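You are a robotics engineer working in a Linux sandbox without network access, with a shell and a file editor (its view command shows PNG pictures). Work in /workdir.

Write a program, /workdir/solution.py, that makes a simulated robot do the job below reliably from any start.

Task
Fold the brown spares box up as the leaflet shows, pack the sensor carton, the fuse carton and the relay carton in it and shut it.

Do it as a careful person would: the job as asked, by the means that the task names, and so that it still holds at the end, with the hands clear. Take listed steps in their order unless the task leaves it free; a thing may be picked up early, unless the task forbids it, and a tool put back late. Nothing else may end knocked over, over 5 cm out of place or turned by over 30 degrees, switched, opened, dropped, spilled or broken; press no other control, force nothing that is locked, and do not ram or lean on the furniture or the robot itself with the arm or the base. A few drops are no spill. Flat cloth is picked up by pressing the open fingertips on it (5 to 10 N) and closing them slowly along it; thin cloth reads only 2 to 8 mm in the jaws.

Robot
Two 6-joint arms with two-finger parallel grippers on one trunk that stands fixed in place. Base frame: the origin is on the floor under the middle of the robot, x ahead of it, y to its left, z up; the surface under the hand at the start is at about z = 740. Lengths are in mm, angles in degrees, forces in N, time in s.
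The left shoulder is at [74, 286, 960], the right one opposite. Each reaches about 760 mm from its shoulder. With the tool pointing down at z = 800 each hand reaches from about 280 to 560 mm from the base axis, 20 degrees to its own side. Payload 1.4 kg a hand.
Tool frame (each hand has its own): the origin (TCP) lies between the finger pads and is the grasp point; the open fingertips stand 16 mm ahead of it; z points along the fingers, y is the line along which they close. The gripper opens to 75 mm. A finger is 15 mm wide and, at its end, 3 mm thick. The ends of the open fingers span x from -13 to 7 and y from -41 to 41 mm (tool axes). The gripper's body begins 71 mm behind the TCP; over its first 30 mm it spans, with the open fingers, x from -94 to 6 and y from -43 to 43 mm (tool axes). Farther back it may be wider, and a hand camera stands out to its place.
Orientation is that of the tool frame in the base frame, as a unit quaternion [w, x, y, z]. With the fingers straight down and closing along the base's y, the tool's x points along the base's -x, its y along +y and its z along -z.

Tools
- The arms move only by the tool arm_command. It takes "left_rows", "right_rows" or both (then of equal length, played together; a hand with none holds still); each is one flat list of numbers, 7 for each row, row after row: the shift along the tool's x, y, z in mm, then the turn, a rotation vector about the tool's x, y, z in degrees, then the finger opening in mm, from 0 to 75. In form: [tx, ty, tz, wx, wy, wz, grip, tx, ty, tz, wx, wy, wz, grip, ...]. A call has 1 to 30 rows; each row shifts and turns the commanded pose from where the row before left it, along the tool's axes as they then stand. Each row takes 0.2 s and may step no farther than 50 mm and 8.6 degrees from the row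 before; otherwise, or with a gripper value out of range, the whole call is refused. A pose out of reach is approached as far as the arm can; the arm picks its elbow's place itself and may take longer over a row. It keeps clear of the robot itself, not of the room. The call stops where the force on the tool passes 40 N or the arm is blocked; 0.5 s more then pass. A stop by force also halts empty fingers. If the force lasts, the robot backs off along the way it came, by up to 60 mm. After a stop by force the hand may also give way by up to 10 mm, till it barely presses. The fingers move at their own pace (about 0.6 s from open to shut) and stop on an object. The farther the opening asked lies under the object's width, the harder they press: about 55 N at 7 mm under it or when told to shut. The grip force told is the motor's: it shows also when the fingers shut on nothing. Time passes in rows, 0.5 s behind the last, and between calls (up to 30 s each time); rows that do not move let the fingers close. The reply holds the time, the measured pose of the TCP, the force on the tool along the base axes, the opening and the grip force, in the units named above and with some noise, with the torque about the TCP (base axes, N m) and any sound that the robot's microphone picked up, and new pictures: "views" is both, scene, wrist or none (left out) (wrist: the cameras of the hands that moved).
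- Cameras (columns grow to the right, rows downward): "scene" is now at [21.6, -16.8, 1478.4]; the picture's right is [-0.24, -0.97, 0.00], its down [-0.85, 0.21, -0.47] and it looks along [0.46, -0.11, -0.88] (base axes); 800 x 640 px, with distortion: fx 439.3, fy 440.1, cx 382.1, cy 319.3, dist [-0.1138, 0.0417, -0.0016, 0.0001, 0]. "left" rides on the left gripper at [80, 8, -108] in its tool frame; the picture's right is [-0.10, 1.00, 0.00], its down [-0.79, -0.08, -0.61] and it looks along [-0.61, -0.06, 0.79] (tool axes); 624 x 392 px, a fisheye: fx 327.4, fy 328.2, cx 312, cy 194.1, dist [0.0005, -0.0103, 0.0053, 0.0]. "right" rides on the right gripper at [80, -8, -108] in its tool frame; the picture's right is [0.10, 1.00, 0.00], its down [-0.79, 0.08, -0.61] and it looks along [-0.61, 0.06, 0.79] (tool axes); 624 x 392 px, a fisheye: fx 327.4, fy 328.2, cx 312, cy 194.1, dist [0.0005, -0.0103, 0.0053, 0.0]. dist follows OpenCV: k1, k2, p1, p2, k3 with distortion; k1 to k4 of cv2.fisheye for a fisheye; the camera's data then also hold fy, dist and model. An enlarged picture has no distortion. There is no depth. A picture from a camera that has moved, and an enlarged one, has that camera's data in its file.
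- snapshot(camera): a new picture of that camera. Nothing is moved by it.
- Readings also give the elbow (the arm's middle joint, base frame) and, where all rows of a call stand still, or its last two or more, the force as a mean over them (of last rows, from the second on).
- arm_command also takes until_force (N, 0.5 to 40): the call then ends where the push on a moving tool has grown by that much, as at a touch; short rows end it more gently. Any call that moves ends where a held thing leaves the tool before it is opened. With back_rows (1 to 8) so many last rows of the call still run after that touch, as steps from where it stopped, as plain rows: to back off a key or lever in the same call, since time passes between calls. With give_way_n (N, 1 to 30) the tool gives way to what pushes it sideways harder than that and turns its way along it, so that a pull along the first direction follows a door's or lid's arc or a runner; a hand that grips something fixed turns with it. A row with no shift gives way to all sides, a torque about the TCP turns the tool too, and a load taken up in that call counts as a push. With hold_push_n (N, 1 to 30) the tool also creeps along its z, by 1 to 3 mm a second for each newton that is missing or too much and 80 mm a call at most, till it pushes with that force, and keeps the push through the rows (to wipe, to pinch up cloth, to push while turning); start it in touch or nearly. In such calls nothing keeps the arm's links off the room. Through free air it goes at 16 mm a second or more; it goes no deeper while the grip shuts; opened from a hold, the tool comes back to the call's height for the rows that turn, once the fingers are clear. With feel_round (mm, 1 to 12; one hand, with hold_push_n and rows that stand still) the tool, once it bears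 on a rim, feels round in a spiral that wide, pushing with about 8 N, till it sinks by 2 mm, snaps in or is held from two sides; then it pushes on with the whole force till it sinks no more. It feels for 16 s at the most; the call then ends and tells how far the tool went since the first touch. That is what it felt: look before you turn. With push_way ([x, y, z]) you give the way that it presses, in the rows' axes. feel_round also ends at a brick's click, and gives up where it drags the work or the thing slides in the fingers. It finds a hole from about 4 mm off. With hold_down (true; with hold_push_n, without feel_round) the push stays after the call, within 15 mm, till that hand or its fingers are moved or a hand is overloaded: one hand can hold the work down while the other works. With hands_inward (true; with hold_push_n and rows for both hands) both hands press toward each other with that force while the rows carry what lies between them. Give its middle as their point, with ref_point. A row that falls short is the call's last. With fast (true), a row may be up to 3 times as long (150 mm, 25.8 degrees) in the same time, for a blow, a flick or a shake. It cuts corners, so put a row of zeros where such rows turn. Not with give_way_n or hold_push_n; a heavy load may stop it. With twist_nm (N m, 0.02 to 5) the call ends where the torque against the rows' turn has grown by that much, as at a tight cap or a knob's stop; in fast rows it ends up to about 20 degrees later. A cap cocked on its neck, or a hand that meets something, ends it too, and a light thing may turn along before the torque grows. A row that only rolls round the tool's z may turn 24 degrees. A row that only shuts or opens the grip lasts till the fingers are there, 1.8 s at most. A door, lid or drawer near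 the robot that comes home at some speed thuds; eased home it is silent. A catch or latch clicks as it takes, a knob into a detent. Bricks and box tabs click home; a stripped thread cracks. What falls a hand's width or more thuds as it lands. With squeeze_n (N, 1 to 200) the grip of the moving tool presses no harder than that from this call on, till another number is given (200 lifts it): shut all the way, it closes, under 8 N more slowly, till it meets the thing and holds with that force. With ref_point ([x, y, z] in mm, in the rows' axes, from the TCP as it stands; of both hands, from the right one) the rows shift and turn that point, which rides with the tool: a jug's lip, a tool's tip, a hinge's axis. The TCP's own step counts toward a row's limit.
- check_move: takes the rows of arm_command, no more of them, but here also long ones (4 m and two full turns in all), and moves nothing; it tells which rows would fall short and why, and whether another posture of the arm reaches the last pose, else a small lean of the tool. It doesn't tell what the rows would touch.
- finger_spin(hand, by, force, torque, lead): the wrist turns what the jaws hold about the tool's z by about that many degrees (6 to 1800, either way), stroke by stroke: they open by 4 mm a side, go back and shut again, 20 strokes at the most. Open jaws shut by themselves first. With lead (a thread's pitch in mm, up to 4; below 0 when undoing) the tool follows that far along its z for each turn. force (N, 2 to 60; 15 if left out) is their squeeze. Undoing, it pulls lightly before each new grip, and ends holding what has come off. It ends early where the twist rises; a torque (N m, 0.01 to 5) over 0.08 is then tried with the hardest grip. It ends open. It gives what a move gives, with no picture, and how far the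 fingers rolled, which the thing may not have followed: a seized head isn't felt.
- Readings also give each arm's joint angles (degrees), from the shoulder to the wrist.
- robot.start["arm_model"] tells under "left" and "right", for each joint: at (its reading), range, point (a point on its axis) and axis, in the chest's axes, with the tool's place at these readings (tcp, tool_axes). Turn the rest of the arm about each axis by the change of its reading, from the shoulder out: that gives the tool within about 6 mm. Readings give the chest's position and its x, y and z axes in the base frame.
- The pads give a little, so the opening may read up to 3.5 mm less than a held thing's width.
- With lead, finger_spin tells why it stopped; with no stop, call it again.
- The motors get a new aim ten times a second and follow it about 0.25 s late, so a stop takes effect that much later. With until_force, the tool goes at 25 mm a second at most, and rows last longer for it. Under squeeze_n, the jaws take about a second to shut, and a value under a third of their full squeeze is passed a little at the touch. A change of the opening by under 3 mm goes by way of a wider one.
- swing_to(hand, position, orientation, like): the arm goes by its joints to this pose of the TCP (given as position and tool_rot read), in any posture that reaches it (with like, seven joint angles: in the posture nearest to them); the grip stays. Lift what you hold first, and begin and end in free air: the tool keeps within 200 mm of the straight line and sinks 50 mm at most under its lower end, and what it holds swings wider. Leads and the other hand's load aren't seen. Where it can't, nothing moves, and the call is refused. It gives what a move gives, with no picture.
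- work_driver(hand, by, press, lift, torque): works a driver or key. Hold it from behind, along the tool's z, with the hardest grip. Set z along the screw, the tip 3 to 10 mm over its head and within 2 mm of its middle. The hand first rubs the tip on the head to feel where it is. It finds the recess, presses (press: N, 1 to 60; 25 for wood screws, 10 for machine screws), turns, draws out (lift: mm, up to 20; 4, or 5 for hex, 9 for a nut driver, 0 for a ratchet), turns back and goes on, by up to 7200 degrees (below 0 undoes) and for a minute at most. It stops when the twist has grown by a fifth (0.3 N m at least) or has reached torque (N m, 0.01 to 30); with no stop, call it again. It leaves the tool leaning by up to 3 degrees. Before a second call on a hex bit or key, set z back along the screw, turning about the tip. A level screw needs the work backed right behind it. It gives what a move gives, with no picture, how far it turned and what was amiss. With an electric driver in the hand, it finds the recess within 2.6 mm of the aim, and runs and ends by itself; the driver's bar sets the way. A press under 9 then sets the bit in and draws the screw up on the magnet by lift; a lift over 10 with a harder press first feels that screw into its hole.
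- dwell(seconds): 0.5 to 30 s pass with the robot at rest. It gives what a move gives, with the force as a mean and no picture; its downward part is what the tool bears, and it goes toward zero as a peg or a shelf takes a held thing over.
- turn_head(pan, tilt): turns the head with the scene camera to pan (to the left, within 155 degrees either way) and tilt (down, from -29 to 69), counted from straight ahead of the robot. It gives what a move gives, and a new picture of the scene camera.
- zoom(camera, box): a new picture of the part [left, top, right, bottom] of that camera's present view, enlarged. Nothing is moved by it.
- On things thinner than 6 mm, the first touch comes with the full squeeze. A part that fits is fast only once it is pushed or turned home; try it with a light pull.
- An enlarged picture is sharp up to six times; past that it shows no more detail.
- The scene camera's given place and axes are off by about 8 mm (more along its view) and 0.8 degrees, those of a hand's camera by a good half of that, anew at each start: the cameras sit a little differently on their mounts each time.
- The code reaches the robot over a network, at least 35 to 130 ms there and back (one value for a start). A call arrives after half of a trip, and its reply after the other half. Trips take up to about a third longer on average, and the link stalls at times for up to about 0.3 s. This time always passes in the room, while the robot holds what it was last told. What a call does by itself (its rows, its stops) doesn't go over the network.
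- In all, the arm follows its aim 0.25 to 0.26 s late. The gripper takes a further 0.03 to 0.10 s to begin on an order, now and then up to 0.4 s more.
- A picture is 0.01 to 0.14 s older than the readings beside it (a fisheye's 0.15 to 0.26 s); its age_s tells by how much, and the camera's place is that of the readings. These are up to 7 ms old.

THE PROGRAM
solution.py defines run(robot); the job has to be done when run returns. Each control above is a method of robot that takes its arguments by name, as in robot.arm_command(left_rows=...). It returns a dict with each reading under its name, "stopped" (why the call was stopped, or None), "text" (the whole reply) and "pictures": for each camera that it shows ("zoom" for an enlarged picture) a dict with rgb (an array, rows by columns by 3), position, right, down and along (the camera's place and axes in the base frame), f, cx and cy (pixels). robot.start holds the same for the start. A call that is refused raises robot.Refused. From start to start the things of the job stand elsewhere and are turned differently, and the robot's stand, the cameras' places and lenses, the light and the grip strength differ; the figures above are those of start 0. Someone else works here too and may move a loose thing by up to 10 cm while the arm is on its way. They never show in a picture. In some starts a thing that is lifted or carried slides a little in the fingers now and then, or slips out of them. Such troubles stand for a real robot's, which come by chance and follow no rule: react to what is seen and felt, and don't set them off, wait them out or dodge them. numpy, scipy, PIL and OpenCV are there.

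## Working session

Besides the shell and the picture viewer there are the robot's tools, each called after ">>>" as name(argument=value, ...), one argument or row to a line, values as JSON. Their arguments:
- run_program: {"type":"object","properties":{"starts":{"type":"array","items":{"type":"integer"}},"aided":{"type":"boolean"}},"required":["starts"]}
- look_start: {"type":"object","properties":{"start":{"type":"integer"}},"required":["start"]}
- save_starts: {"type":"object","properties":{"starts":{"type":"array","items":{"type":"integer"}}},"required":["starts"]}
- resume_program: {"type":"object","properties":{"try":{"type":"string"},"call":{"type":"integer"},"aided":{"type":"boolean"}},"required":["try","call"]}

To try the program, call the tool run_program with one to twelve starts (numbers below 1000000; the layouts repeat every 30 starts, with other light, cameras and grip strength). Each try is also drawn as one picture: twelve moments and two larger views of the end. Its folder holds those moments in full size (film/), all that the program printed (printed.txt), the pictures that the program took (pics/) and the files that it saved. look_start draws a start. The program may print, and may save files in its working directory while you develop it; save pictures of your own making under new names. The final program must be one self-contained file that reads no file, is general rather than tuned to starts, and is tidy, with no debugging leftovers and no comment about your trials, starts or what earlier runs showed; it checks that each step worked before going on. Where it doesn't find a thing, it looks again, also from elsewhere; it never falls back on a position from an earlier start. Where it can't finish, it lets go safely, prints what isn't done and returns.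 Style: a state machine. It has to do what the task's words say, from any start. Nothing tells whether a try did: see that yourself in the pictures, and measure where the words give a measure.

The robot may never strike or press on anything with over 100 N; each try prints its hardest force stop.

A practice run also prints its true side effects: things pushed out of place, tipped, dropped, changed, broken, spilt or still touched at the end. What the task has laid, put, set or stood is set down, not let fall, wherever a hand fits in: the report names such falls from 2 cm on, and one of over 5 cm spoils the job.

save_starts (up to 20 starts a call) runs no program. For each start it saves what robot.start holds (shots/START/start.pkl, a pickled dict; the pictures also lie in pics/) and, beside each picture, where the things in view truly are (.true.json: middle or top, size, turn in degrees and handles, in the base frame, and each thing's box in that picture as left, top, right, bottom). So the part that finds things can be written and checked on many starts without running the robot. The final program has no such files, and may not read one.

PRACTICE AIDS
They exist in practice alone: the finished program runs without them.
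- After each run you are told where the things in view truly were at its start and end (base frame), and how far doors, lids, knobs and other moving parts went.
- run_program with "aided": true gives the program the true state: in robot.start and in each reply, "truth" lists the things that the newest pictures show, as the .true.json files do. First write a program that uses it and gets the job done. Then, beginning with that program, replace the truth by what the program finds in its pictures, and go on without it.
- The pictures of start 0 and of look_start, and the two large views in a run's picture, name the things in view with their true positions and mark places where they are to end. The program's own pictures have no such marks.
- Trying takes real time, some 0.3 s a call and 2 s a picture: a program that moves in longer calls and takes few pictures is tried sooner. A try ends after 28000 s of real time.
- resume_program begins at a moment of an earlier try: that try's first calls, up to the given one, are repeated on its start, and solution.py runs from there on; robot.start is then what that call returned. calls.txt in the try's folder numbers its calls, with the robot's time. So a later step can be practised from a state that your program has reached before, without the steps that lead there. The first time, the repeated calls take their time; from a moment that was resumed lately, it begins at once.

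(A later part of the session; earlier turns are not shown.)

>>> run_program(
  starts=[95,103,114,120,121,128,132,136,139,141,147,149],
  aided=true,
)

```text
start 95: the program ran to its end; ended at 931 s after 298 calls; force stops 2, the hardest at 40 N; side effects: none; picture: runs/102_start95/film.png
truly, at the start (base frame, mm): brown spares box middle [416.0, -90.0, 741.0], turned -98.0 degrees; sensor carton middle [332.0, 180.0, 752.0], turned -178.0 degrees; brown spares box inside top [417.0, -90.0, 743.0], turned -98.0 degrees; fuse carton middle [456.0, -465.0, 750.0], turned -34.0 degrees; relay carton middle [484.0, -305.0, 753.0], turned 138.0 degrees; brown spares box left front ear middle [341.0, 42.0, 741.0], turned to 0.0 degrees (shut 90.0, open 0.0); brown spares box inner wall middle [282.0, -72.0, 741.0], turned to 0.0 degrees (shut 90.0, open 0.0); brown spares box wall top middle [304.0, -75.0, 741.0], turned to -0.0 degrees (shut 90.0, open 0.0); brown spares box front wall middle [326.0, -78.0, 741.0], turned to -0.0 degrees (shut 90.0, open 0.0); brown spares box left side middle [432.0, 30.0, 741.0], turned to 0.0 degrees (shut 90.0, open 0.0); brown spares box right front ear middle [309.0, -197.0, 741.0], turned to 0.0 degrees (shut 90.0, open 0.0); brown spares box right side middle [399.0, -209.0, 741.0], turned to 0.0 degrees (shut 90.0, open 0.0); brown spares box left back ear middle [521.0, 17.0, 741.0], turned to 0.0 degrees (shut 90.0, open 0.0); brown spares box right back ear middle [489.0, -221.0, 741.0], turned to 0.0 degrees (shut 90.0, open 0.0); brown spares box back wall middle [506.0, -102.0, 741.0], turned to -0.0 degrees (shut 90.0, open 0.0); brown spares box right lid wing middle [578.0, -224.0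, 741.0], turned to 0.0 degrees (shut 90.0, open 0.0)
truly, at the end (base frame, mm): brown spares box middle [386.0, 7.0, 741.0], turned -180.0 degrees; sensor carton middle [445.0, -5.0, 755.0], turned -180.0 degrees; brown spares box inside top [386.0, 5.0, 743.0], turned -180.0 degrees; fuse carton middle [385.0, 1.0, 753.0], turned 179.0 degrees; brown spares box wall top middle [386.0, 75.0, 780.0], turned to 81.2 degrees (shut 90.0, open 0.0); brown spares box front wall middle [386.0, 79.0, 761.0], turned to 89.3 degrees (shut 90.0, open 0.0); brown spares box inner wall middle [386.0, 71.0, 762.0], turned to 97.5 degrees (shut 90.0, open 0.0); brown spares box back wall middle [386.0, -66.0, 761.0], turned to 86.8 degrees (shut 90.0, open 0.0); brown spares box lid flap middle [386.0, 67.0, 763.0], turned to 85.3 degrees (shut 90.0, open 0.0); brown spares box right front ear middle [308.0, 75.0, 761.0], turned to 89.5 degrees (shut 90.0, open 0.0); brown spares box right back ear middle [306.0, -62.0, 760.0], turned to 89.2 degrees (shut 90.0, open 0.0); brown spares box left front ear middle [463.0, 75.0, 760.0], turned to 89.5 degrees (shut 90.0, open 0.0); brown spares box left back ear middle [465.0, -61.0, 760.0], turned to 89.3 degrees (shut 90.0, open 0.0); brown spares box lid middle [386.0, 0.0, 778.0], turned to 94.0 degrees (shut 90.0, open 0.0); brown spares box right lid wing middle [290.0, 2.0, 764.0], turned to 95.0 degrees (shut 90.0, open 0.0); brown spares box right side middle [284.0, 6.0, 761.0], turned to 89.6 degrees (shut 90.0, open 0.0)
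truly, parts that move: brown spares box left front ear turns from 90 (shut) to 0 (open) degrees: 0 at the start, -76.2 to 156.6 on the way, 89.5 at the end; brown spares box inner wall turns from 90 (shut) to 0 (open) degrees: 0 at the start, 0 to 109.3 on the way, 97.5 at the end; brown spares box wall top turns from 90 (shut) to 0 (open) degrees: -0 at the start, -0 to 98.1 on the way, 81.2 at the end; brown spares box front wall turns from 90 (shut) to 0 (open) degrees: -0 at the start, -0.1 to 91.4 on the way, 89.3 at the end; brown spares box left side turns from 90 (shut) to 0 (open) degrees: 0 at the start, 0 to 159.8 on the way, 91.7 at the end; brown spares box right front ear turns from 90 (shut) to 0 (open) degrees: 0 at the start, -73.4 to 162.1 on the way, 89.5 at the end; brown spares box right side turns from 90 (shut) to 0 (open) degrees: 0 at the start, -0.1 to 158.9 on the way, 89.6 at the end; brown spares box left back ear turns from 90 (shut) to 0 (open) degrees: 0 at the start, -76.2 to 159.1 on the way, 89.3 at the end
Trouble while packing the cartons: stopped in row 12 (left hand): the held thing left the tool; the commanded pose is now the measured one
The box is folded, packed and shut.
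creep BW 86.8>86.8 L 94.0>94.0 LF 85.3>85.3
DONE t931 {'clear': 2, '(pack, sensor)': 2, '(carry, <State.SHUT: shutting the lid>)': 4, 'shut': 4}

start 103: the program ran to its end; ended at 755 s after 242 calls; force stops 0; side effects: none; picture: runs/102_start103/film.png
truly, at the start (base frame, mm): brown spares box middle [342.0, 37.0, 741.0], turned -112.0 degrees; sensor carton middle [415.0, 300.0, 752.0], turned -85.0 degrees; brown spares box inside top [343.0, 36.0, 743.0], turned -112.0 degrees; fuse carton middle [324.0, -243.0, 750.0], turned 96.0 degrees; relay carton middle [446.0, -262.0, 753.0], turned -41.0 degrees; brown spares box right back ear middle [381.0, -108.0, 741.0], turned to 0.0 degrees (shut 90.0, open 0.0); brown spares box right side middle [297.0, -75.0, 741.0], turned to 0.0 degrees (shut 90.0, open 0.0); brown spares box right lid wing middle [466.0, -133.0, 741.0], turned to 0.0 degrees (shut 90.0, open 0.0); brown spares box front wall middle [257.0, 70.0, 741.0], turned to -0.0 degrees (shut 90.0, open 0.0); brown spares box wall top middle [236.0, 79.0, 741.0], turned to -0.0 degrees (shut 90.0, open 0.0); brown spares box inner wall middle [216.0, 87.0, 741.0], turned to 0.0 degrees (shut 90.0, open 0.0); brown spares box right front ear middle [212.0, -41.0, 741.0], turned to 0.0 degrees (shut 90.0, open 0.0); brown spares box left front ear middle [301.0, 183.0, 741.0], turned to 0.0 degrees (shut 90.0, open 0.0); brown spares box back wall middle [426.0, 3.0, 741.0], turned to -0.0 degrees (shut 90.0, open 0.0); brown spares box lid middle [505.0, -28.0, 741.0], turned to 0.0 degrees (shut 90.0, open 0.0); brown spares box left side middle [386.0, 149.0, 741.0], turned to 0.0 degrees (shut 90.0, open 0.0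)
truly, at the end (base frame, mm): brown spares box middle [375.0, -7.0, 741.0], turned -176.0 degrees; sensor carton middle [436.0, -4.0, 755.0], turned -176.0 degrees; brown spares box inside top [375.0, -9.0, 743.0], turned -176.0 degrees; brown spares box wall top middle [371.0, 61.0, 780.0], turned to 86.1 degrees (shut 90.0, open 0.0); brown spares box front wall middle [370.0, 64.0, 761.0], turned to 89.2 degrees (shut 90.0, open 0.0); brown spares box back wall middle [380.0, -80.0, 761.0], turned to 87.0 degrees (shut 90.0, open 0.0); brown spares box inner wall middle [371.0, 57.0, 761.0], turned to 92.8 degrees (shut 90.0, open 0.0); brown spares box lid flap middle [371.0, 53.0, 758.0], turned to 83.5 degrees (shut 90.0, open 0.0); brown spares box right back ear middle [300.0, -81.0, 760.0], turned to 89.4 degrees (shut 90.0, open 0.0); brown spares box right front ear middle [293.0, 56.0, 761.0], turned to 89.5 degrees (shut 90.0, open 0.0); brown spares box left front ear middle [449.0, 66.0, 761.0], turned to 89.5 degrees (shut 90.0, open 0.0); brown spares box left back ear middle [459.0, -70.0, 760.0], turned to 89.3 degrees (shut 90.0, open 0.0); brown spares box lid middle [376.0, -14.0, 776.0], turned to 95.8 degrees (shut 90.0, open 0.0); brown spares box right lid wing middle [281.0, -19.0, 762.0], turned to 97.6 degrees (shut 90.0, open 0.0); brown spares box right side middle [274.0, -14.0, 761.0], turned to 89.6 degrees (shut 90.0, open 0.0); brown spares box left lid wing middle [470.0, -6.0, 762.0], turned to 98.8 degrees (shut 90.0, open 0.0)
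truly, parts that move: brown spares box right back ear turns from 90 (shut) to 0 (open) degrees: 0 at the start, -75.5 to 160.4 on the way, 89.4 at the end; brown spares box right side turns from 90 (shut) to 0 (open) degrees: 0 at the start, -0.1 to 159.6 on the way, 89.6 at the end; brown spares box right lid wing turns from 90 (shut) to 0 (open) degrees: 0 at the start, 0 to 170.3 on the way, 97.6 at the end; brown spares box front wall turns from 90 (shut) to 0 (open) degrees: -0 at the start, -0.1 to 91 on the way, 89.2 at the end; brown spares box wall top turns from 90 (shut) to 0 (open) degrees: -0 at the start, -0 to 98.6 on the way, 86.1 at the end; brown spares box inner wall turns from 90 (shut) to 0 (open) degrees: 0 at the start, 0 to 108.8 on the way, 92.8 at the end; brown spares box right front ear turns from 90 (shut) to 0 (open) degrees: 0 at the start, -75.5 to 161.6 on the way, 89.5 at the end; brown spares box left front ear turns from 90 (shut) to 0 (open) degrees: 0 at the start, -77.1 to 161.2 on the way, 89.5 at the end
The box is folded, packed and shut.
creep BW 87.0>87.0 L 95.8>95.8 LF 83.5>83.5
DONE t755 {'clear': 3}

start 114: the program ran to its end; ended at 750 s after 237 calls; force stops 0; side effects: none; picture: runs/102_start114/film.png
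truly, at the start (base frame, mm): brown spares box middle [450.0, 46.0, 741.0], turned -85.0 degrees; sensor carton middle [472.0, 306.0, 752.0], turned -164.0 degrees; brown spares box inside top [452.0, 46.0, 743.0], turned -85.0 degrees; fuse carton middle [414.0, -258.0, 750.0], turned -25.0 degrees; relay carton middle [582.0, -165.0, 753.0], turned -21.0 degrees; brown spares box right front ear middle [369.0, -82.0, 741.0], turned to 0.0 degrees (shut 90.0, open 0.0); brown spares box inner wall middle [316.0, 35.0, 741.0], turned to 0.0 degrees (shut 90.0, open 0.0); brown spares box left front ear middle [348.0, 158.0, 741.0], turned to 0.0 degrees (shut 90.0, open 0.0); brown spares box wall top middle [337.0, 36.0, 741.0], turned to -0.0 degrees (shut 90.0, open 0.0); brown spares box right side middle [461.0, -74.0, 741.0], turned to 0.0 degrees (shut 90.0, open 0.0); brown spares box front wall middle [360.0, 38.0, 741.0], turned to -0.0 degrees (shut 90.0, open 0.0); brown spares box left side middle [440.0, 167.0, 741.0], turned to 0.0 degrees (shut 90.0, open 0.0); brown spares box right back ear middle [550.0, -66.0, 741.0], turned to 0.0 degrees (shut 90.0, open 0.0); brown spares box left back ear middle [529.0, 174.0, 741.0], turned to 0.0 degrees (shut 90.0, open 0.0); brown spares box back wall middle [541.0, 54.0, 741.0], turned to -0.0 degrees (shut 90.0, open 0.0); brown spares box right lid wing middle [638.0, -49.0, 741.0], turned to 0.0 degrees (shut 90.0, open 0.0)
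truly, at the end (base frame, mm): brown spares box middle [390.0, -7.0, 741.0], turned -179.0 degrees; sensor carton middle [449.0, -9.0, 755.0], turned -179.0 degrees; brown spares box inside top [390.0, -9.0, 743.0], turned -179.0 degrees; relay carton middle [330.0, -9.0, 756.0], turned -178.0 degrees; brown spares box wall top middle [389.0, 61.0, 780.0], turned to 87.5 degrees (shut 90.0, open 0.0); brown spares box front wall middle [389.0, 65.0, 761.0], turned to 89.2 degrees (shut 90.0, open 0.0); brown spares box back wall middle [392.0, -80.0, 761.0], turned to 86.9 degrees (shut 90.0, open 0.0); brown spares box inner wall middle [389.0, 57.0, 761.0], turned to 91.4 degrees (shut 90.0, open 0.0); brown spares box lid flap middle [389.0, 53.0, 760.0], turned to 84.1 degrees (shut 90.0, open 0.0); brown spares box right back ear middle [312.0, -77.0, 760.0], turned to 89.2 degrees (shut 90.0, open 0.0); brown spares box right front ear middle [311.0, 59.0, 761.0], turned to 89.5 degrees (shut 90.0, open 0.0); brown spares box left front ear middle [467.0, 63.0, 761.0], turned to 89.5 degrees (shut 90.0, open 0.0); brown spares box left back ear middle [471.0, -74.0, 761.0], turned to 89.2 degrees (shut 90.0, open 0.0); brown spares box lid middle [390.0, -14.0, 777.0], turned to 95.2 degrees (shut 90.0, open 0.0); brown spares box right lid wing middle [295.0, -14.0, 763.0], turned to 96.6 degrees (shut 90.0, open 0.0); brown spares box right side middle [289.0, -9.0, 761.0], turned to 89.7 degrees (shut 90.0, open 0.0)
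truly, parts that move: brown spares box right front ear turns from 90 (shut) to 0 (open) degrees: 0 at the start, -74.8 to 155.7 on the way, 89.5 at the end; brown spares box inner wall turns from 90 (shut) to 0 (open) degrees: 0 at the start, 0 to 109.6 on the way, 91.4 at the end; brown spares box left front ear turns from 90 (shut) to 0 (open) degrees: 0 at the start, -69.2 to 153.5 on the way, 89.5 at the end; brown spares box wall top turns from 90 (shut) to 0 (open) degrees: -0 at the start, -0 to 97.2 on the way, 87.5 at the end; brown spares box right side turns from 90 (shut) to 0 (open) degrees: 0 at the start, -0.1 to 159.3 on the way, 89.7 at the end; brown spares box front wall turns from 90 (shut) to 0 (open) degrees: -0 at the start, -0 to 90.9 on the way, 89.2 at the end; brown spares box left side turns from 90 (shut) to 0 (open) degrees: 0 at the start, -0.1 to 157.8 on the way, 89.4 at the end; brown spares box right back ear turns from 90 (shut) to 0 (open) degrees: 0 at the start, -74.7 to 157.2 on the way, 89.2 at the end
Trouble while making room for the work: the relay carton is not under the hand
The box is folded, packed and shut.
creep BW 86.9>86.9 L 95.2>95.2 LF 84.1>84.1
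DONE t750 {'clear': 4}

start 120: the program ran to its end; ended at 754 s after 245 calls; force stops 1, the hardest at 40 N; side effects: none; picture: runs/102_start120/film.png
truly, at the start (base frame, mm): brown spares box middle [517.0, -167.0, 741.0], turned -150.0 degrees; sensor carton middle [324.0, 136.0, 752.0], turned -100.0 degrees; brown spares box inside top [518.0, -168.0, 743.0], turned -150.0 degrees; fuse carton middle [266.0, -312.0, 750.0], turned 147.0 degrees; relay carton middle [273.0, -119.0, 753.0], turned -177.0 degrees; brown spares box right front ear middle [367.0, -147.0, 741.0], turned to 0.0 degrees (shut 90.0, open 0.0); brown spares box inner wall middle [450.0, -50.0, 741.0], turned to 0.0 degrees (shut 90.0, open 0.0); brown spares box wall top middle [461.0, -69.0, 741.0], turned to -0.0 degrees (shut 90.0, open 0.0); brown spares box front wall middle [472.0, -88.0, 741.0], turned to -0.0 degrees (shut 90.0, open 0.0); brown spares box right side middle [413.0, -227.0, 741.0], turned to 0.0 degrees (shut 90.0, open 0.0); brown spares box right back ear middle [458.0, -305.0, 741.0], turned to 0.0 degrees (shut 90.0, open 0.0); brown spares box right lid wing middle [510.0, -377.0, 741.0], turned to 0.0 degrees (shut 90.0, open 0.0); brown spares box left front ear middle [576.0, -27.0, 741.0], turned to 0.0 degrees (shut 90.0, open 0.0); brown spares box back wall middle [562.0, -246.0, 741.0], turned to -0.0 degrees (shut 90.0, open 0.0); brown spares box lid middle [605.0, -320.0, 741.0], turned to 0.0 degrees (shut 90.0, open 0.0); brown spares box left side middle [622.0, -107.0, 741.0], turned to 0.0 degrees (shut 90.0, open 0.0)
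truly, at the end (base frame, mm): brown spares box middle [377.0, -5.0, 741.0], turned -177.0 degrees; sensor carton middle [435.0, -5.0, 755.0], turned -178.0 degrees; brown spares box inside top [377.0, -6.0, 743.0], turned -177.0 degrees; brown spares box wall top middle [373.0, 64.0, 780.0], turned to 84.5 degrees (shut 90.0, open 0.0); brown spares box back wall middle [381.0, -77.0, 761.0], turned to 86.9 degrees (shut 90.0, open 0.0); brown spares box front wall middle [373.0, 67.0, 761.0], turned to 89.2 degrees (shut 90.0, open 0.0); brown spares box inner wall middle [374.0, 60.0, 762.0], turned to 94.4 degrees (shut 90.0, open 0.0); brown spares box right back ear middle [302.0, -77.0, 760.0], turned to 89.3 degrees (shut 90.0, open 0.0); brown spares box lid flap middle [374.0, 56.0, 759.0], turned to 83.8 degrees (shut 90.0, open 0.0); brown spares box left front ear middle [451.0, 68.0, 760.0], turned to 89.5 degrees (shut 90.0, open 0.0); brown spares box lid middle [378.0, -12.0, 777.0], turned to 95.5 degrees (shut 90.0, open 0.0); brown spares box left back ear middle [461.0, -68.0, 760.0], turned to 89.3 degrees (shut 90.0, open 0.0); brown spares box right lid wing middle [283.0, -15.0, 763.0], turned to 98.4 degrees (shut 90.0, open 0.0); brown spares box right side middle [276.0, -10.0, 761.0], turned to 90.5 degrees (shut 90.0, open 0.0); brown spares box left lid wing middle [472.0, -4.0, 763.0], turned to 98.3 degrees (shut 90.0, open 0.0); brown spares box left side middle [479.0, 1.0, 761.0], turned to 90.0 degrees (shut 90.0, open 0.0)
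truly, parts that move: brown spares box right front ear turns from 90 (shut) to 0 (open) degrees: 0 at the start, -75.3 to 162.2 on the way, 89.5 at the end; brown spares box inner wall turns from 90 (shut) to 0 (open) degrees: 0 at the start, 0 to 108.1 on the way, 94.4 at the end; brown spares box wall top turns from 90 (shut) to 0 (open) degrees: -0 at the start, -0.3 to 90.9 on the way, 84.5 at the end; brown spares box front wall turns from 90 (shut) to 0 (open) degrees: -0 at the start, -0.1 to 91.3 on the way, 89.2 at the end; brown spares box right side turns from 90 (shut) to 0 (open) degrees: 0 at the start, -0.1 to 159.5 on the way, 90.5 at the end; brown spares box right back ear turns from 90 (shut) to 0 (open) degrees: 0 at the start, -75.3 to 162.3 on the way, 89.3 at the end; brown spares box right lid wing turns from 90 (shut) to 0 (open) degrees: 0 at the start, 0 to 172 on the way, 98.4 at the end; brown spares box left front ear turns from 90 (shut) to 0 (open) degrees: 0 at the start, -75.4 to 156.5 on the way, 89.5 at the end
The box is folded, packed and shut.
creep BW 86.9>86.9 L 95.5>95.5 LF 83.8>83.8
DONE t754 {'clear': 3, 'slide': 2}

start 121: the program ran to its end; ended at 763 s after 239 calls; force stops 1, the hardest at 40 N; side effects: none; picture: runs/102_start121/film.png
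truly, at the start (base frame, mm): brown spares box middle [480.0, 37.0, 741.0], turned -160.0 degrees; sensor carton middle [236.0, 205.0, 752.0], turned 82.0 degrees; brown spares box inside top [481.0, 35.0, 743.0], turned -160.0 degrees; fuse carton middle [241.0, -112.0, 750.0], turned -40.0 degrees; relay carton middle [406.0, -276.0, 753.0], turned 171.0 degrees; brown spares box right front ear middle [336.0, 82.0, 741.0], turned to 0.0 degrees (shut 90.0, open 0.0); brown spares box right side middle [367.0, -4.0, 741.0], turned to 0.0 degrees (shut 90.0, open 0.0); brown spares box wall top middle [442.0, 143.0, 741.0], turned to -0.0 degrees (shut 90.0, open 0.0); brown spares box inner wall middle [434.0, 164.0, 741.0], turned to 0.0 degrees (shut 90.0, open 0.0); brown spares box front wall middle [449.0, 122.0, 741.0], turned to -0.0 degrees (shut 90.0, open 0.0); brown spares box right back ear middle [397.0, -89.0, 741.0], turned to 0.0 degrees (shut 90.0, open 0.0); brown spares box right lid wing middle [436.0, -169.0, 741.0], turned to 0.0 degrees (shut 90.0, open 0.0); brown spares box back wall middle [511.0, -49.0, 741.0], turned to -0.0 degrees (shut 90.0, open 0.0); brown spares box left front ear middle [562.0, 164.0, 741.0], turned to 0.0 degrees (shut 90.0, open 0.0); brown spares box left side middle [594.0, 78.0, 741.0], turned to 0.0 degrees (shut 90.0, open 0.0); brown spares box lid middle [540.0, -129.0, 741.0], turned to 0.0 degrees (shut 90.0, open 0.0)
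truly, at the end (base frame, mm): brown spares box middle [377.0, -10.0, 741.0], turned -177.0 degrees; sensor carton middle [435.0, -12.0, 755.0], turned 2.0 degrees; brown spares box inside top [377.0, -11.0, 743.0], turned -177.0 degrees; relay carton middle [317.0, -16.0, 756.0], turned 2.0 degrees; brown spares box wall top middle [373.0, 59.0, 780.0], turned to 85.3 degrees (shut 90.0, open 0.0); brown spares box back wall middle [380.0, -82.0, 761.0], turned to 86.8 degrees (shut 90.0, open 0.0); brown spares box front wall middle [373.0, 62.0, 761.0], turned to 89.2 degrees (shut 90.0, open 0.0); brown spares box inner wall middle [373.0, 55.0, 761.0], turned to 93.6 degrees (shut 90.0, open 0.0); brown spares box right back ear middle [300.0, -82.0, 761.0], turned to 89.4 degrees (shut 90.0, open 0.0); brown spares box lid flap middle [373.0, 50.0, 764.0], turned to 85.6 degrees (shut 90.0, open 0.0); brown spares box right front ear middle [295.0, 54.0, 761.0], turned to 89.5 degrees (shut 90.0, open 0.0); brown spares box left front ear middle [451.0, 63.0, 761.0], turned to 89.5 degrees (shut 90.0, open 0.0); brown spares box lid middle [377.0, -17.0, 779.0], turned to 93.6 degrees (shut 90.0, open 0.0); brown spares box left back ear middle [460.0, -74.0, 761.0], turned to 89.4 degrees (shut 90.0, open 0.0); brown spares box right lid wing middle [282.0, -20.0, 765.0], turned to 98.2 degrees (shut 90.0, open 0.0); brown spares box right side middle [275.0, -15.0, 761.0], turned to 89.0 degrees (shut 90.0, open 0.0)
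truly, parts that move: brown spares box right front ear turns from 90 (shut) to 0 (open) degrees: 0 at the start, -74.9 to 166 on the way, 89.5 at the end; brown spares box right side turns from 90 (shut) to 0 (open) degrees: 0 at the start, -0.1 to 159.4 on the way, 89 at the end; brown spares box wall top turns from 90 (shut) to 0 (open) degrees: -0 at the start, -0 to 98.2 on the way, 85.3 at the end; brown spares box inner wall turns from 90 (shut) to 0 (open) degrees: 0 at the start, 0 to 109.7 on the way, 93.6 at the end; brown spares box front wall turns from 90 (shut) to 0 (open) degrees: -0 at the start, -0.1 to 91.4 on the way, 89.2 at the end; brown spares box right back ear turns from 90 (shut) to 0 (open) degrees: 0 at the start, -74.8 to 159 on the way, 89.4 at the end; brown spares box right lid wing turns from 90 (shut) to 0 (open) degrees: 0 at the start, 0 to 172 on the way, 98.2 at the end; brown spares box back wall turns from 90 (shut) to 0 (open) degrees: -0 at the start, -0.5 to 90.7 on the way, 86.8 at the end
The box is folded, packed and shut.
creep BW 86.8>86.8 L 93.6>93.6 LF 85.6>85.6
DONE t763 {'clear': 3, 'slide': 2}

start 128: the program ran to its end; ended at 747 s after 235 calls; force stops 1, the hardest at 40 N; side effects: none; picture: runs/102_start128/film.png
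truly, at the start (base frame, mm): brown spares box middle [470.0, -125.0, 741.0], turned -124.0 degrees; sensor carton middle [250.0, 122.0, 752.0], turned -170.0 degrees; brown spares box inside top [472.0, -126.0, 743.0], turned -124.0 degrees; fuse carton middle [269.0, -208.0, 750.0], turned 63.0 degrees; relay carton middle [415.0, -357.0, 753.0], turned 130.0 degrees; brown spares box inner wall middle [358.0, -49.0, 741.0], turned to 0.0 degrees (shut 90.0, open 0.0); brown spares box wall top middle [377.0, -61.0, 741.0], turned to -0.0 degrees (shut 90.0, open 0.0); brown spares box front wall middle [395.0, -74.0, 741.0], turned to -0.0 degrees (shut 90.0, open 0.0); brown spares box left front ear middle [462.0, 26.0, 741.0], turned to 0.0 degrees (shut 90.0, open 0.0); brown spares box right front ear middle [327.0, -173.0, 741.0], turned to 0.0 degrees (shut 90.0, open 0.0); brown spares box right side middle [403.0, -225.0, 741.0], turned to 0.0 degrees (shut 90.0, open 0.0); brown spares box left side middle [538.0, -25.0, 741.0], turned to 0.0 degrees (shut 90.0, open 0.0); brown spares box right back ear middle [477.0, -275.0, 741.0], turned to 0.0 degrees (shut 90.0, open 0.0); brown spares box right lid wing middle [556.0, -317.0, 741.0], turned to 0.0 degrees (shut 90.0, open 0.0); brown spares box back wall middle [545.0, -176.0, 741.0], turned to -0.0 degrees (shut 90.0, open 0.0); brown spares box left back ear middle [612.0, -76.0, 741.0], turned to 0.0 degrees (shut 90.0, open 0.0)
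truly, at the end (base frame, mm): brown spares box middle [389.0, -8.0, 741.0], turned -179.0 degrees; sensor carton middle [445.0, -6.0, 755.0], turned -179.0 degrees; brown spares box inside top [389.0, -10.0, 743.0], turned -179.0 degrees; brown spares box wall top middle [388.0, 60.0, 780.0], turned to 87.1 degrees (shut 90.0, open 0.0); brown spares box front wall middle [388.0, 64.0, 761.0], turned to 89.2 degrees (shut 90.0, open 0.0); brown spares box back wall middle [390.0, -81.0, 761.0], turned to 86.9 degrees (shut 90.0, open 0.0); brown spares box inner wall middle [388.0, 57.0, 761.0], turned to 91.9 degrees (shut 90.0, open 0.0); brown spares box lid flap middle [388.0, 52.0, 758.0], turned to 83.5 degrees (shut 90.0, open 0.0); brown spares box right front ear middle [310.0, 59.0, 761.0], turned to 89.5 degrees (shut 90.0, open 0.0); brown spares box right back ear middle [310.0, -78.0, 760.0], turned to 89.4 degrees (shut 90.0, open 0.0); brown spares box left front ear middle [466.0, 61.0, 761.0], turned to 89.5 degrees (shut 90.0, open 0.0); brown spares box left back ear middle [470.0, -75.0, 760.0], turned to 89.3 degrees (shut 90.0, open 0.0); brown spares box lid middle [389.0, -15.0, 776.0], turned to 95.9 degrees (shut 90.0, open 0.0); brown spares box right lid wing middle [293.0, -15.0, 762.0], turned to 95.7 degrees (shut 90.0, open 0.0); brown spares box right side middle [287.0, -10.0, 761.0], turned to 89.7 degrees (shut 90.0, open 0.0); brown spares box left lid wing middle [484.0, -12.0, 762.0], turned to 97.6 degrees (shut 90.0, open 0.0)
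truly, parts that move: brown spares box inner wall turns from 90 (shut) to 0 (open) degrees: 0 at the start, 0 to 109.3 on the way, 91.9 at the end; brown spares box wall top turns from 90 (shut) to 0 (open) degrees: -0 at the start, -0 to 98.1 on the way, 87.1 at the end; brown spares box front wall turns from 90 (shut) to 0 (open) degrees: -0 at the start, -0 to 91.5 on the way, 89.2 at the end; brown spares box left front ear turns from 90 (shut) to 0 (open) degrees: 0 at the start, -76.4 to 159.8 on the way, 89.5 at the end; brown spares box right front ear turns from 90 (shut) to 0 (open) degrees: 0 at the start, -74.3 to 168.6 on the way, 89.5 at the end; brown spares box right side turns from 90 (shut) to 0 (open) degrees: 0 at the start, -0.1 to 159.2 on the way, 89.7 at the end; brown spares box left side turns from 90 (shut) to 0 (open) degrees: 0 at the start, 0 to 159.8 on the way, 89.7 at the end; brown spares box right back ear turns from 90 (shut) to 0 (open) degrees: 0 at the start, -74.3 to 160.6 on the way, 89.4 at the end
The box is folded, packed and shut.
creep BW 86.9>86.9 L 95.9>95.9 LF 83.5>83.5
DONE t747 {'clear': 2, 'slide': 2}

start 132: the program ran to its end; ended at 767 s after 237 calls; force stops 1, the hardest at 40 N; side effects: none; picture: runs/102_start132/film.png
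truly, at the start (base frame, mm): brown spares box middle [470.0, 123.0, 741.0], turned -108.0 degrees; sensor carton middle [376.0, 368.0, 752.0], turned -40.0 degrees; brown spares box inside top [472.0, 122.0, 743.0], turned -108.0 degrees; fuse carton middle [466.0, -108.0, 750.0], turned 29.0 degrees; relay carton middle [610.0, -134.0, 753.0], turned -172.0 degrees; brown spares box inner wall middle [342.0, 164.0, 741.0], turned to 0.0 degrees (shut 90.0, open 0.0); brown spares box wall top middle [363.0, 158.0, 741.0], turned to -0.0 degrees (shut 90.0, open 0.0); brown spares box front wall middle [384.0, 151.0, 741.0], turned to -0.0 degrees (shut 90.0, open 0.0); brown spares box left front ear middle [420.0, 266.0, 741.0], turned to 0.0 degrees (shut 90.0, open 0.0); brown spares box right front ear middle [346.0, 37.0, 741.0], turned to 0.0 degrees (shut 90.0, open 0.0); brown spares box left side middle [507.0, 238.0, 741.0], turned to 0.0 degrees (shut 90.0, open 0.0); brown spares box right side middle [433.0, 8.0, 741.0], turned to 0.0 degrees (shut 90.0, open 0.0); brown spares box back wall middle [557.0, 95.0, 741.0], turned to -0.0 degrees (shut 90.0, open 0.0); brown spares box left back ear middle [593.0, 210.0, 741.0], turned to 0.0 degrees (shut 90.0, open 0.0); brown spares box right back ear middle [519.0, -19.0, 741.0], turned to 0.0 degrees (shut 90.0, open 0.0); brown spares box lid middle [638.0, 69.0, 741.0], turned to 0.0 degrees (shut 90.0, open 0.0)
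truly, at the end (base frame, mm): brown spares box middle [393.0, -7.0, 741.0], turned -176.0 degrees; sensor carton middle [451.0, -3.0, 755.0], turned -176.0 degrees; brown spares box inside top [393.0, -8.0, 743.0], turned -176.0 degrees; brown spares box wall top middle [388.0, 62.0, 780.0], turned to 84.8 degrees (shut 90.0, open 0.0); brown spares box front wall middle [388.0, 65.0, 761.0], turned to 89.2 degrees (shut 90.0, open 0.0); brown spares box back wall middle [398.0, -79.0, 761.0], turned to 86.8 degrees (shut 90.0, open 0.0); brown spares box inner wall middle [388.0, 58.0, 762.0], turned to 94.0 degrees (shut 90.0, open 0.0); brown spares box lid flap middle [388.0, 53.0, 763.0], turned to 85.4 degrees (shut 90.0, open 0.0); brown spares box right back ear middle [318.0, -81.0, 761.0], turned to 89.5 degrees (shut 90.0, open 0.0); brown spares box right front ear middle [310.0, 56.0, 761.0], turned to 89.5 degrees (shut 90.0, open 0.0); brown spares box lid middle [393.0, -14.0, 779.0], turned to 93.8 degrees (shut 90.0, open 0.0); brown spares box right lid wing middle [297.0, -18.0, 765.0], turned to 90.8 degrees (shut 90.0, open 0.0); brown spares box right side middle [291.0, -14.0, 761.0], turned to 89.1 degrees (shut 90.0, open 0.0); brown spares box left lid wing middle [488.0, -5.0, 765.0], turned to 97.6 degrees (shut 90.0, open 0.0); brown spares box left side middle [494.0, 0.0, 761.0], turned to 89.1 degrees (shut 90.0, open 0.0)
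truly, parts that move: brown spares box inner wall turns from 90 (shut) to 0 (open) degrees: 0 at the start, 0 to 109.7 on the way, 94 at the end; brown spares box wall top turns from 90 (shut) to 0 (open) degrees: -0 at the start, -0 to 98.3 on the way, 84.8 at the end; brown spares box front wall turns from 90 (shut) to 0 (open) degrees: -0 at the start, -0.1 to 91.2 on the way, 89.2 at the end; brown spares box left front ear turns from 90 (shut) to 0 (open) degrees: 0 at the start, -74.9 to 153.4 on the way, 89.4 at the end; brown spares box right front ear turns from 90 (shut) to 0 (open) degrees: 0 at the start, -73.8 to 159.3 on the way, 89.5 at the end; brown spares box left side turns from 90 (shut) to 0 (open) degrees: 0 at the start, -0.1 to 159.4 on the way, 89.1 at the end; brown spares box right side turns from 90 (shut) to 0 (open) degrees: 0 at the start, -0.1 to 159.1 on the way, 89.1 at the end; brown spares box back wall turns from 90 (shut) to 0 (open) degrees: -0 at the start, -0.6 to 90.9 on the way, 86.8 at the end
The box is folded, packed and shut.
creep BW 86.8>86.8 L 93.8>93.8 LF 85.4>85.4
DONE t767 {'clear': 3}

start 136: the program ran to its end; ended at 766 s after 242 calls; force stops 2, the hardest at 40 N; side effects: none; picture: runs/102_start136/film.png
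truly, at the start (base frame, mm): brown spares box middle [475.0, 15.0, 741.0], turned -121.0 degrees; sensor carton middle [606.0, 254.0, 752.0], turned 37.0 degrees; brown spares box inside top [477.0, 14.0, 743.0], turned -121.0 degrees; fuse carton middle [461.0, -290.0, 750.0], turned 14.0 degrees; relay carton middle [567.0, -298.0, 753.0], turned -83.0 degrees; brown spares box inner wall middle [360.0, 84.0, 741.0], turned to 0.0 degrees (shut 90.0, open 0.0); brown spares box wall top middle [378.0, 73.0, 741.0], turned to -0.0 degrees (shut 90.0, open 0.0); brown spares box front wall middle [398.0, 61.0, 741.0], turned to -0.0 degrees (shut 90.0, open 0.0); brown spares box right front ear middle [335.0, -41.0, 741.0], turned to 0.0 degrees (shut 90.0, open 0.0); brown spares box left front ear middle [459.0, 165.0, 741.0], turned to 0.0 degrees (shut 90.0, open 0.0); brown spares box right side middle [413.0, -89.0, 741.0], turned to 0.0 degrees (shut 90.0, open 0.0); brown spares box left side middle [538.0, 118.0, 741.0], turned to 0.0 degrees (shut 90.0, open 0.0); brown spares box back wall middle [553.0, -32.0, 741.0], turned to -0.0 degrees (shut 90.0, open 0.0); brown spares box right back ear middle [491.0, -135.0, 741.0], turned to 0.0 degrees (shut 90.0, open 0.0); brown spares box left back ear middle [614.0, 72.0, 741.0], turned to 0.0 degrees (shut 90.0, open 0.0); brown spares box lid middle [627.0, -76.0, 741.0], turned to 0.0 degrees (shut 90.0, open 0.0)
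truly, at the end (base frame, mm): brown spares box middle [396.0, -9.0, 741.0], turned -178.0 degrees; sensor carton middle [455.0, -10.0, 755.0], turned 3.0 degrees; brown spares box inside top [396.0, -11.0, 743.0], turned -178.0 degrees; relay carton middle [333.0, -11.0, 756.0], turned -178.0 degrees; brown spares box wall top middle [394.0, 60.0, 780.0], turned to 86.1 degrees (shut 90.0, open 0.0); brown spares box back wall middle [399.0, -82.0, 761.0], turned to 86.8 degrees (shut 90.0, open 0.0); brown spares box front wall middle [393.0, 63.0, 761.0], turned to 89.2 degrees (shut 90.0, open 0.0); brown spares box inner wall middle [394.0, 56.0, 761.0], turned to 92.8 degrees (shut 90.0, open 0.0); brown spares box lid flap middle [394.0, 51.0, 763.0], turned to 85.2 degrees (shut 90.0, open 0.0); brown spares box right back ear middle [319.0, -81.0, 761.0], turned to 89.3 degrees (shut 90.0, open 0.0); brown spares box right front ear middle [315.0, 56.0, 761.0], turned to 89.5 degrees (shut 90.0, open 0.0); brown spares box left front ear middle [471.0, 63.0, 760.0], turned to 89.5 degrees (shut 90.0, open 0.0); brown spares box left back ear middle [478.0, -74.0, 760.0], turned to 89.3 degrees (shut 90.0, open 0.0); brown spares box lid middle [397.0, -16.0, 778.0], turned to 94.1 degrees (shut 90.0, open 0.0); brown spares box right lid wing middle [301.0, -18.0, 764.0], turned to 96.9 degrees (shut 90.0, open 0.0); brown spares box right side middle [295.0, -13.0, 761.0], turned to 89.1 degrees (shut 90.0, open 0.0)
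truly, parts that move: brown spares box inner wall turns from 90 (shut) to 0 (open) degrees: 0 at the start, 0 to 109.8 on the way, 92.8 at the end; brown spares box wall top turns from 90 (shut) to 0 (open) degrees: -0 at the start, -0 to 98.6 on the way, 86.1 at the end; brown spares box front wall turns from 90 (shut) to 0 (open) degrees: -0 at the start, -0.1 to 91.6 on the way, 89.2 at the end; brown spares box right front ear turns from 90 (shut) to 0 (open) degrees: 0 at the start, -73.3 to 163.6 on the way, 89.5 at the end; brown spares box left front ear turns from 90 (shut) to 0 (open) degrees: 0 at the start, -75.5 to 156.3 on the way, 89.5 at the end; brown spares box right side turns from 90 (shut) to 0 (open) degrees: 0 at the start, -0.1 to 158.9 on the way, 89.1 at the end; brown spares box left side turns from 90 (shut) to 0 (open) degrees: 0 at the start, -0.1 to 159.6 on the way, 91.8 at the end; brown spares box back wall turns from 90 (shut) to 0 (open) degrees: -0 at the start, -0.6 to 90.7 on the way, 86.8 at the end
Trouble while making room for the work: stopped in row 1 (left hand): the force on the tool passed its limit at 40 N (the readings are from after the stop); the commanded pose is now the measured one
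The box is folded, packed and shut.
creep BW 86.8>86.8 L 94.1>94.1 LF 85.2>85.2
DONE t766 {'clear': 3, 'slide': 2}

start 139: the program ran to its end; ended at 790 s after 244 calls; force stops 0; side effects: none; picture: runs/102_start139/film.png
truly, at the start (base frame, mm): brown spares box middle [454.0, 45.0, 741.0], turned -31.0 degrees; sensor carton middle [431.0, 356.0, 752.0], turned 45.0 degrees; brown spares box inside top [455.0, 47.0, 743.0], turned -31.0 degrees; fuse carton middle [653.0, -144.0, 750.0], turned -12.0 degrees; relay carton middle [626.0, -285.0, 753.0], turned 134.0 degrees; brown spares box left back ear middle [397.0, 184.0, 741.0], turned to 0.0 degrees (shut 90.0, open 0.0); brown spares box left side middle [350.0, 107.0, 741.0], turned to 0.0 degrees (shut 90.0, open 0.0); brown spares box inner wall middle [385.0, -71.0, 741.0], turned to 0.0 degrees (shut 90.0, open 0.0); brown spares box wall top middle [396.0, -52.0, 741.0], turned to -0.0 degrees (shut 90.0, open 0.0); brown spares box left lid wing middle [450.0, 256.0, 741.0], turned to 0.0 degrees (shut 90.0, open 0.0); brown spares box front wall middle [408.0, -33.0, 741.0], turned to -0.0 degrees (shut 90.0, open 0.0); brown spares box back wall middle [501.0, 123.0, 741.0], turned to -0.0 degrees (shut 90.0, open 0.0); brown spares box left front ear middle [304.0, 28.0, 741.0], turned to 0.0 degrees (shut 90.0, open 0.0); brown spares box right front ear middle [511.0, -95.0, 741.0], turned to 0.0 degrees (shut 90.0, open 0.0); brown spares box lid middle [544.0, 197.0, 741.0], turned to 0.0 degrees (shut 90.0, open 0.0); brown spares box lid flap middle [586.0, 267.0, 741.0], turned to 0.0 degrees (shut 90.0, open 0.0)
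truly, at the end (base frame, mm): brown spares box middle [378.0, -7.0, 741.0], turned -177.0 degrees; sensor carton middle [435.0, -5.0, 755.0], turned 3.0 degrees; brown spares box inside top [378.0, -9.0, 743.0], turned -177.0 degrees; fuse carton middle [374.0, -9.0, 753.0], turned -178.0 degrees; relay carton middle [317.0, -17.0, 756.0], turned 3.0 degrees; brown spares box wall top middle [375.0, 61.0, 780.0], turned to 86.0 degrees (shut 90.0, open 0.0); brown spares box front wall middle [374.0, 64.0, 761.0], turned to 89.2 degrees (shut 90.0, open 0.0); brown spares box back wall middle [381.0, -80.0, 761.0], turned to 86.9 degrees (shut 90.0, open 0.0); brown spares box inner wall middle [375.0, 57.0, 761.0], turned to 92.9 degrees (shut 90.0, open 0.0); brown spares box lid flap middle [375.0, 53.0, 760.0], turned to 84.1 degrees (shut 90.0, open 0.0); brown spares box right back ear middle [301.0, -80.0, 761.0], turned to 89.3 degrees (shut 90.0, open 0.0); brown spares box right front ear middle [297.0, 57.0, 761.0], turned to 89.5 degrees (shut 90.0, open 0.0); brown spares box lid middle [378.0, -14.0, 777.0], turned to 95.3 degrees (shut 90.0, open 0.0); brown spares box right lid wing middle [284.0, -17.0, 763.0], turned to 98.9 degrees (shut 90.0, open 0.0); brown spares box right side middle [276.0, -12.0, 761.0], turned to 89.4 degrees (shut 90.0, open 0.0); brown spares box left lid wing middle [473.0, -8.0, 763.0], turned to 99.1 degrees (shut 90.0, open 0.0)
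truly, parts that move: brown spares box left back ear turns from 90 (shut) to 0 (open) degrees: 0 at the start, -75.9 to 163.3 on the way, 89.3 at the end; brown spares box left side turns from 90 (shut) to 0 (open) degrees: 0 at the start, -0.1 to 159.7 on the way, 90.1 at the end; brown spares box inner wall turns from 90 (shut) to 0 (open) degrees: 0 at the start, 0 to 107.7 on the way, 92.9 at the end; brown spares box wall top turns from 90 (shut) to 0 (open) degrees: -0 at the start, -0 to 98.3 on the way, 86 at the end; brown spares box left lid wing turns from 90 (shut) to 0 (open) degrees: 0 at the start, 0 to 172 on the way, 99.1 at the end; brown spares box front wall turns from 90 (shut) to 0 (open) degrees: -0 at the start, -0 to 90.9 on the way, 89.2 at the end; brown spares box back wall turns from 90 (shut) to 0 (open) degrees: -0 at the start, -0.6 to 90.8 on the way, 86.9 at the end; brown spares box left front ear turns from 90 (shut) to 0 (open) degrees: 0 at the start, -76 to 159.7 on the way, 89.5 at the end
The box is folded, packed and shut.
creep BW 86.9>86.9 L 95.3>95.3 LF 84.1>84.1
DONE t790 {'clear': 3, 'slide': 2}

start 141: the program ran to its end; ended at 799 s after 255 calls; force stops 2, the hardest at 40 N; side effects: none; picture: runs/102_start141/film.png
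truly, at the start (base frame, mm): brown spares box middle [500.0, -33.0, 741.0], turned 94.0 degrees; sensor carton middle [404.0, 172.0, 752.0], turned -83.0 degrees; brown spares box inside top [498.0, -33.0, 743.0], turned 94.0 degrees; fuse carton middle [357.0, -262.0, 750.0], turned 71.0 degrees; relay carton middle [618.0, -259.0, 753.0], turned 4.0 degrees; brown spares box left lid wing middle [330.0, -157.0, 741.0], turned to 0.0 degrees (shut 90.0, open 0.0); brown spares box right lid wing middle [314.0, 65.0, 741.0], turned to 0.0 degrees (shut 90.0, open 0.0); brown spares box lid flap middle [243.0, -52.0, 741.0], turned to -0.0 degrees (shut 90.0, open 0.0); brown spares box lid middle [324.0, -46.0, 741.0], turned to -0.0 degrees (shut 90.0, open 0.0); brown spares box left back ear middle [419.0, -160.0, 741.0], turned to 0.0 degrees (shut 90.0, open 0.0); brown spares box right back ear middle [401.0, 80.0, 741.0], turned to 0.0 degrees (shut 90.0, open 0.0); brown spares box back wall middle [409.0, -40.0, 741.0], turned to -0.0 degrees (shut 90.0, open 0.0); brown spares box left side middle [509.0, -153.0, 741.0], turned to 0.0 degrees (shut 90.0, open 0.0); brown spares box right side middle [491.0, 87.0, 741.0], turned to 0.0 degrees (shut 90.0, open 0.0); brown spares box left front ear middle [600.0, -146.0, 741.0], turned to 0.0 degrees (shut 90.0, open 0.0); brown spares box right front ear middle [583.0, 94.0, 741.0], turned to 0.0 degrees (shut 90.0, open 0.0)
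truly, at the end (base frame, mm): brown spares box middle [385.0, -6.0, 741.0], turned -178.0 degrees; sensor carton middle [442.0, -6.0, 755.0], turned -178.0 degrees; brown spares box inside top [385.0, -8.0, 743.0], turned -178.0 degrees; relay carton middle [326.0, -7.0, 756.0], turned -179.0 degrees; brown spares box wall top middle [382.0, 63.0, 780.0], turned to 86.3 degrees (shut 90.0, open 0.0); brown spares box front wall middle [382.0, 66.0, 761.0], turned to 89.2 degrees (shut 90.0, open 0.0); brown spares box back wall middle [388.0, -78.0, 761.0], turned to 86.9 degrees (shut 90.0, open 0.0); brown spares box inner wall middle [382.0, 59.0, 761.0], turned to 92.7 degrees (shut 90.0, open 0.0); brown spares box lid flap middle [382.0, 54.0, 758.0], turned to 83.5 degrees (shut 90.0, open 0.0); brown spares box right back ear middle [309.0, -78.0, 760.0], turned to 89.4 degrees (shut 90.0, open 0.0); brown spares box left front ear middle [460.0, 66.0, 761.0], turned to 89.5 degrees (shut 90.0, open 0.0); brown spares box left back ear middle [468.0, -71.0, 760.0], turned to 89.3 degrees (shut 90.0, open 0.0); brown spares box lid middle [385.0, -13.0, 776.0], turned to 95.9 degrees (shut 90.0, open 0.0); brown spares box right lid wing middle [290.0, -15.0, 762.0], turned to 98.6 degrees (shut 90.0, open 0.0); brown spares box right side middle [284.0, -10.0, 761.0], turned to 91.9 degrees (shut 90.0, open 0.0); brown spares box left lid wing middle [480.0, -7.0, 762.0], turned to 98.1 degrees (shut 90.0, open 0.0)
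truly, parts that move: brown spares box left lid wing turns from 90 (shut) to 0 (open) degrees: 0 at the start, 0 to 172 on the way, 98.1 at the end; brown spares box right lid wing turns from 90 (shut) to 0 (open) degrees: 0 at the start, 0 to 172 on the way, 98.6 at the end; brown spares box lid flap turns from 90 (shut) to 0 (open) degrees: -0 at the start, -0 to 113.5 on the way, 83.5 at the end; brown spares box lid turns from 90 (shut) to 0 (open) degrees: -0 at the start, -0.7 to 95.9 on the way, 95.9 at the end; brown spares box left back ear turns from 90 (shut) to 0 (open) degrees: 0 at the start, -74.3 to 161.8 on the way, 89.3 at the end; brown spares box right back ear turns from 90 (shut) to 0 (open) degrees: 0 at the start, -75.2 to 161.2 on the way, 89.4 at the end; brown spares box back wall turns from 90 (shut) to 0 (open) degrees: -0 at the start, -0.6 to 90.7 on the way, 86.9 at the end; brown spares box left side turns from 90 (shut) to 0 (open) degrees: 0 at the start, 0 to 159.2 on the way, 89.6 at the end
Trouble while making room for the work: stopped in row 1 (left hand): the force on the tool passed its limit at 40 N (the readings are from after the stop); the commanded pose is now the measured one
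The box is folded, packed and shut.
creep BW 86.9>86.9 L 95.9>95.9 LF 83.5>83.5
DONE t799 {'clear': 4, 'slide': 4}

start 147: the program ran to its end; ended at 770 s after 241 calls; force stops 0; side effects: none; picture: runs/102_start147/film.png
truly, at the start (base frame, mm): brown spares box middle [336.0, 51.0, 741.0], turned -76.0 degrees; sensor carton middle [435.0, 256.0, 752.0], turned -15.0 degrees; brown spares box inside top [338.0, 52.0, 743.0], turned -76.0 degrees; fuse carton middle [317.0, -216.0, 750.0], turned 12.0 degrees; relay carton middle [465.0, -239.0, 753.0], turned -84.0 degrees; brown spares box left side middle [307.0, 168.0, 741.0], turned to 0.0 degrees (shut 90.0, open 0.0); brown spares box left front ear middle [218.0, 146.0, 741.0], turned to 0.0 degrees (shut 90.0, open 0.0); brown spares box left back ear middle [394.0, 190.0, 741.0], turned to 0.0 degrees (shut 90.0, open 0.0); brown spares box front wall middle [248.0, 29.0, 741.0], turned to -0.0 degrees (shut 90.0, open 0.0); brown spares box back wall middle [424.0, 73.0, 741.0], turned to -0.0 degrees (shut 90.0, open 0.0); brown spares box wall top middle [226.0, 24.0, 741.0], turned to -0.0 degrees (shut 90.0, open 0.0); brown spares box inner wall middle [205.0, 19.0, 741.0], turned to -0.0 degrees (shut 90.0, open 0.0); brown spares box left lid wing middle [483.0, 202.0, 741.0], turned to 0.0 degrees (shut 90.0, open 0.0); brown spares box lid middle [507.0, 94.0, 741.0], turned to 0.0 degrees (shut 90.0, open 0.0); brown spares box right side middle [365.0, -66.0, 741.0], turned to 0.0 degrees (shut 90.0, open 0.0); brown spares box right front ear middle [276.0, -88.0, 741.0], turned to 0.0 degrees (shut 90.0, open 0.0)
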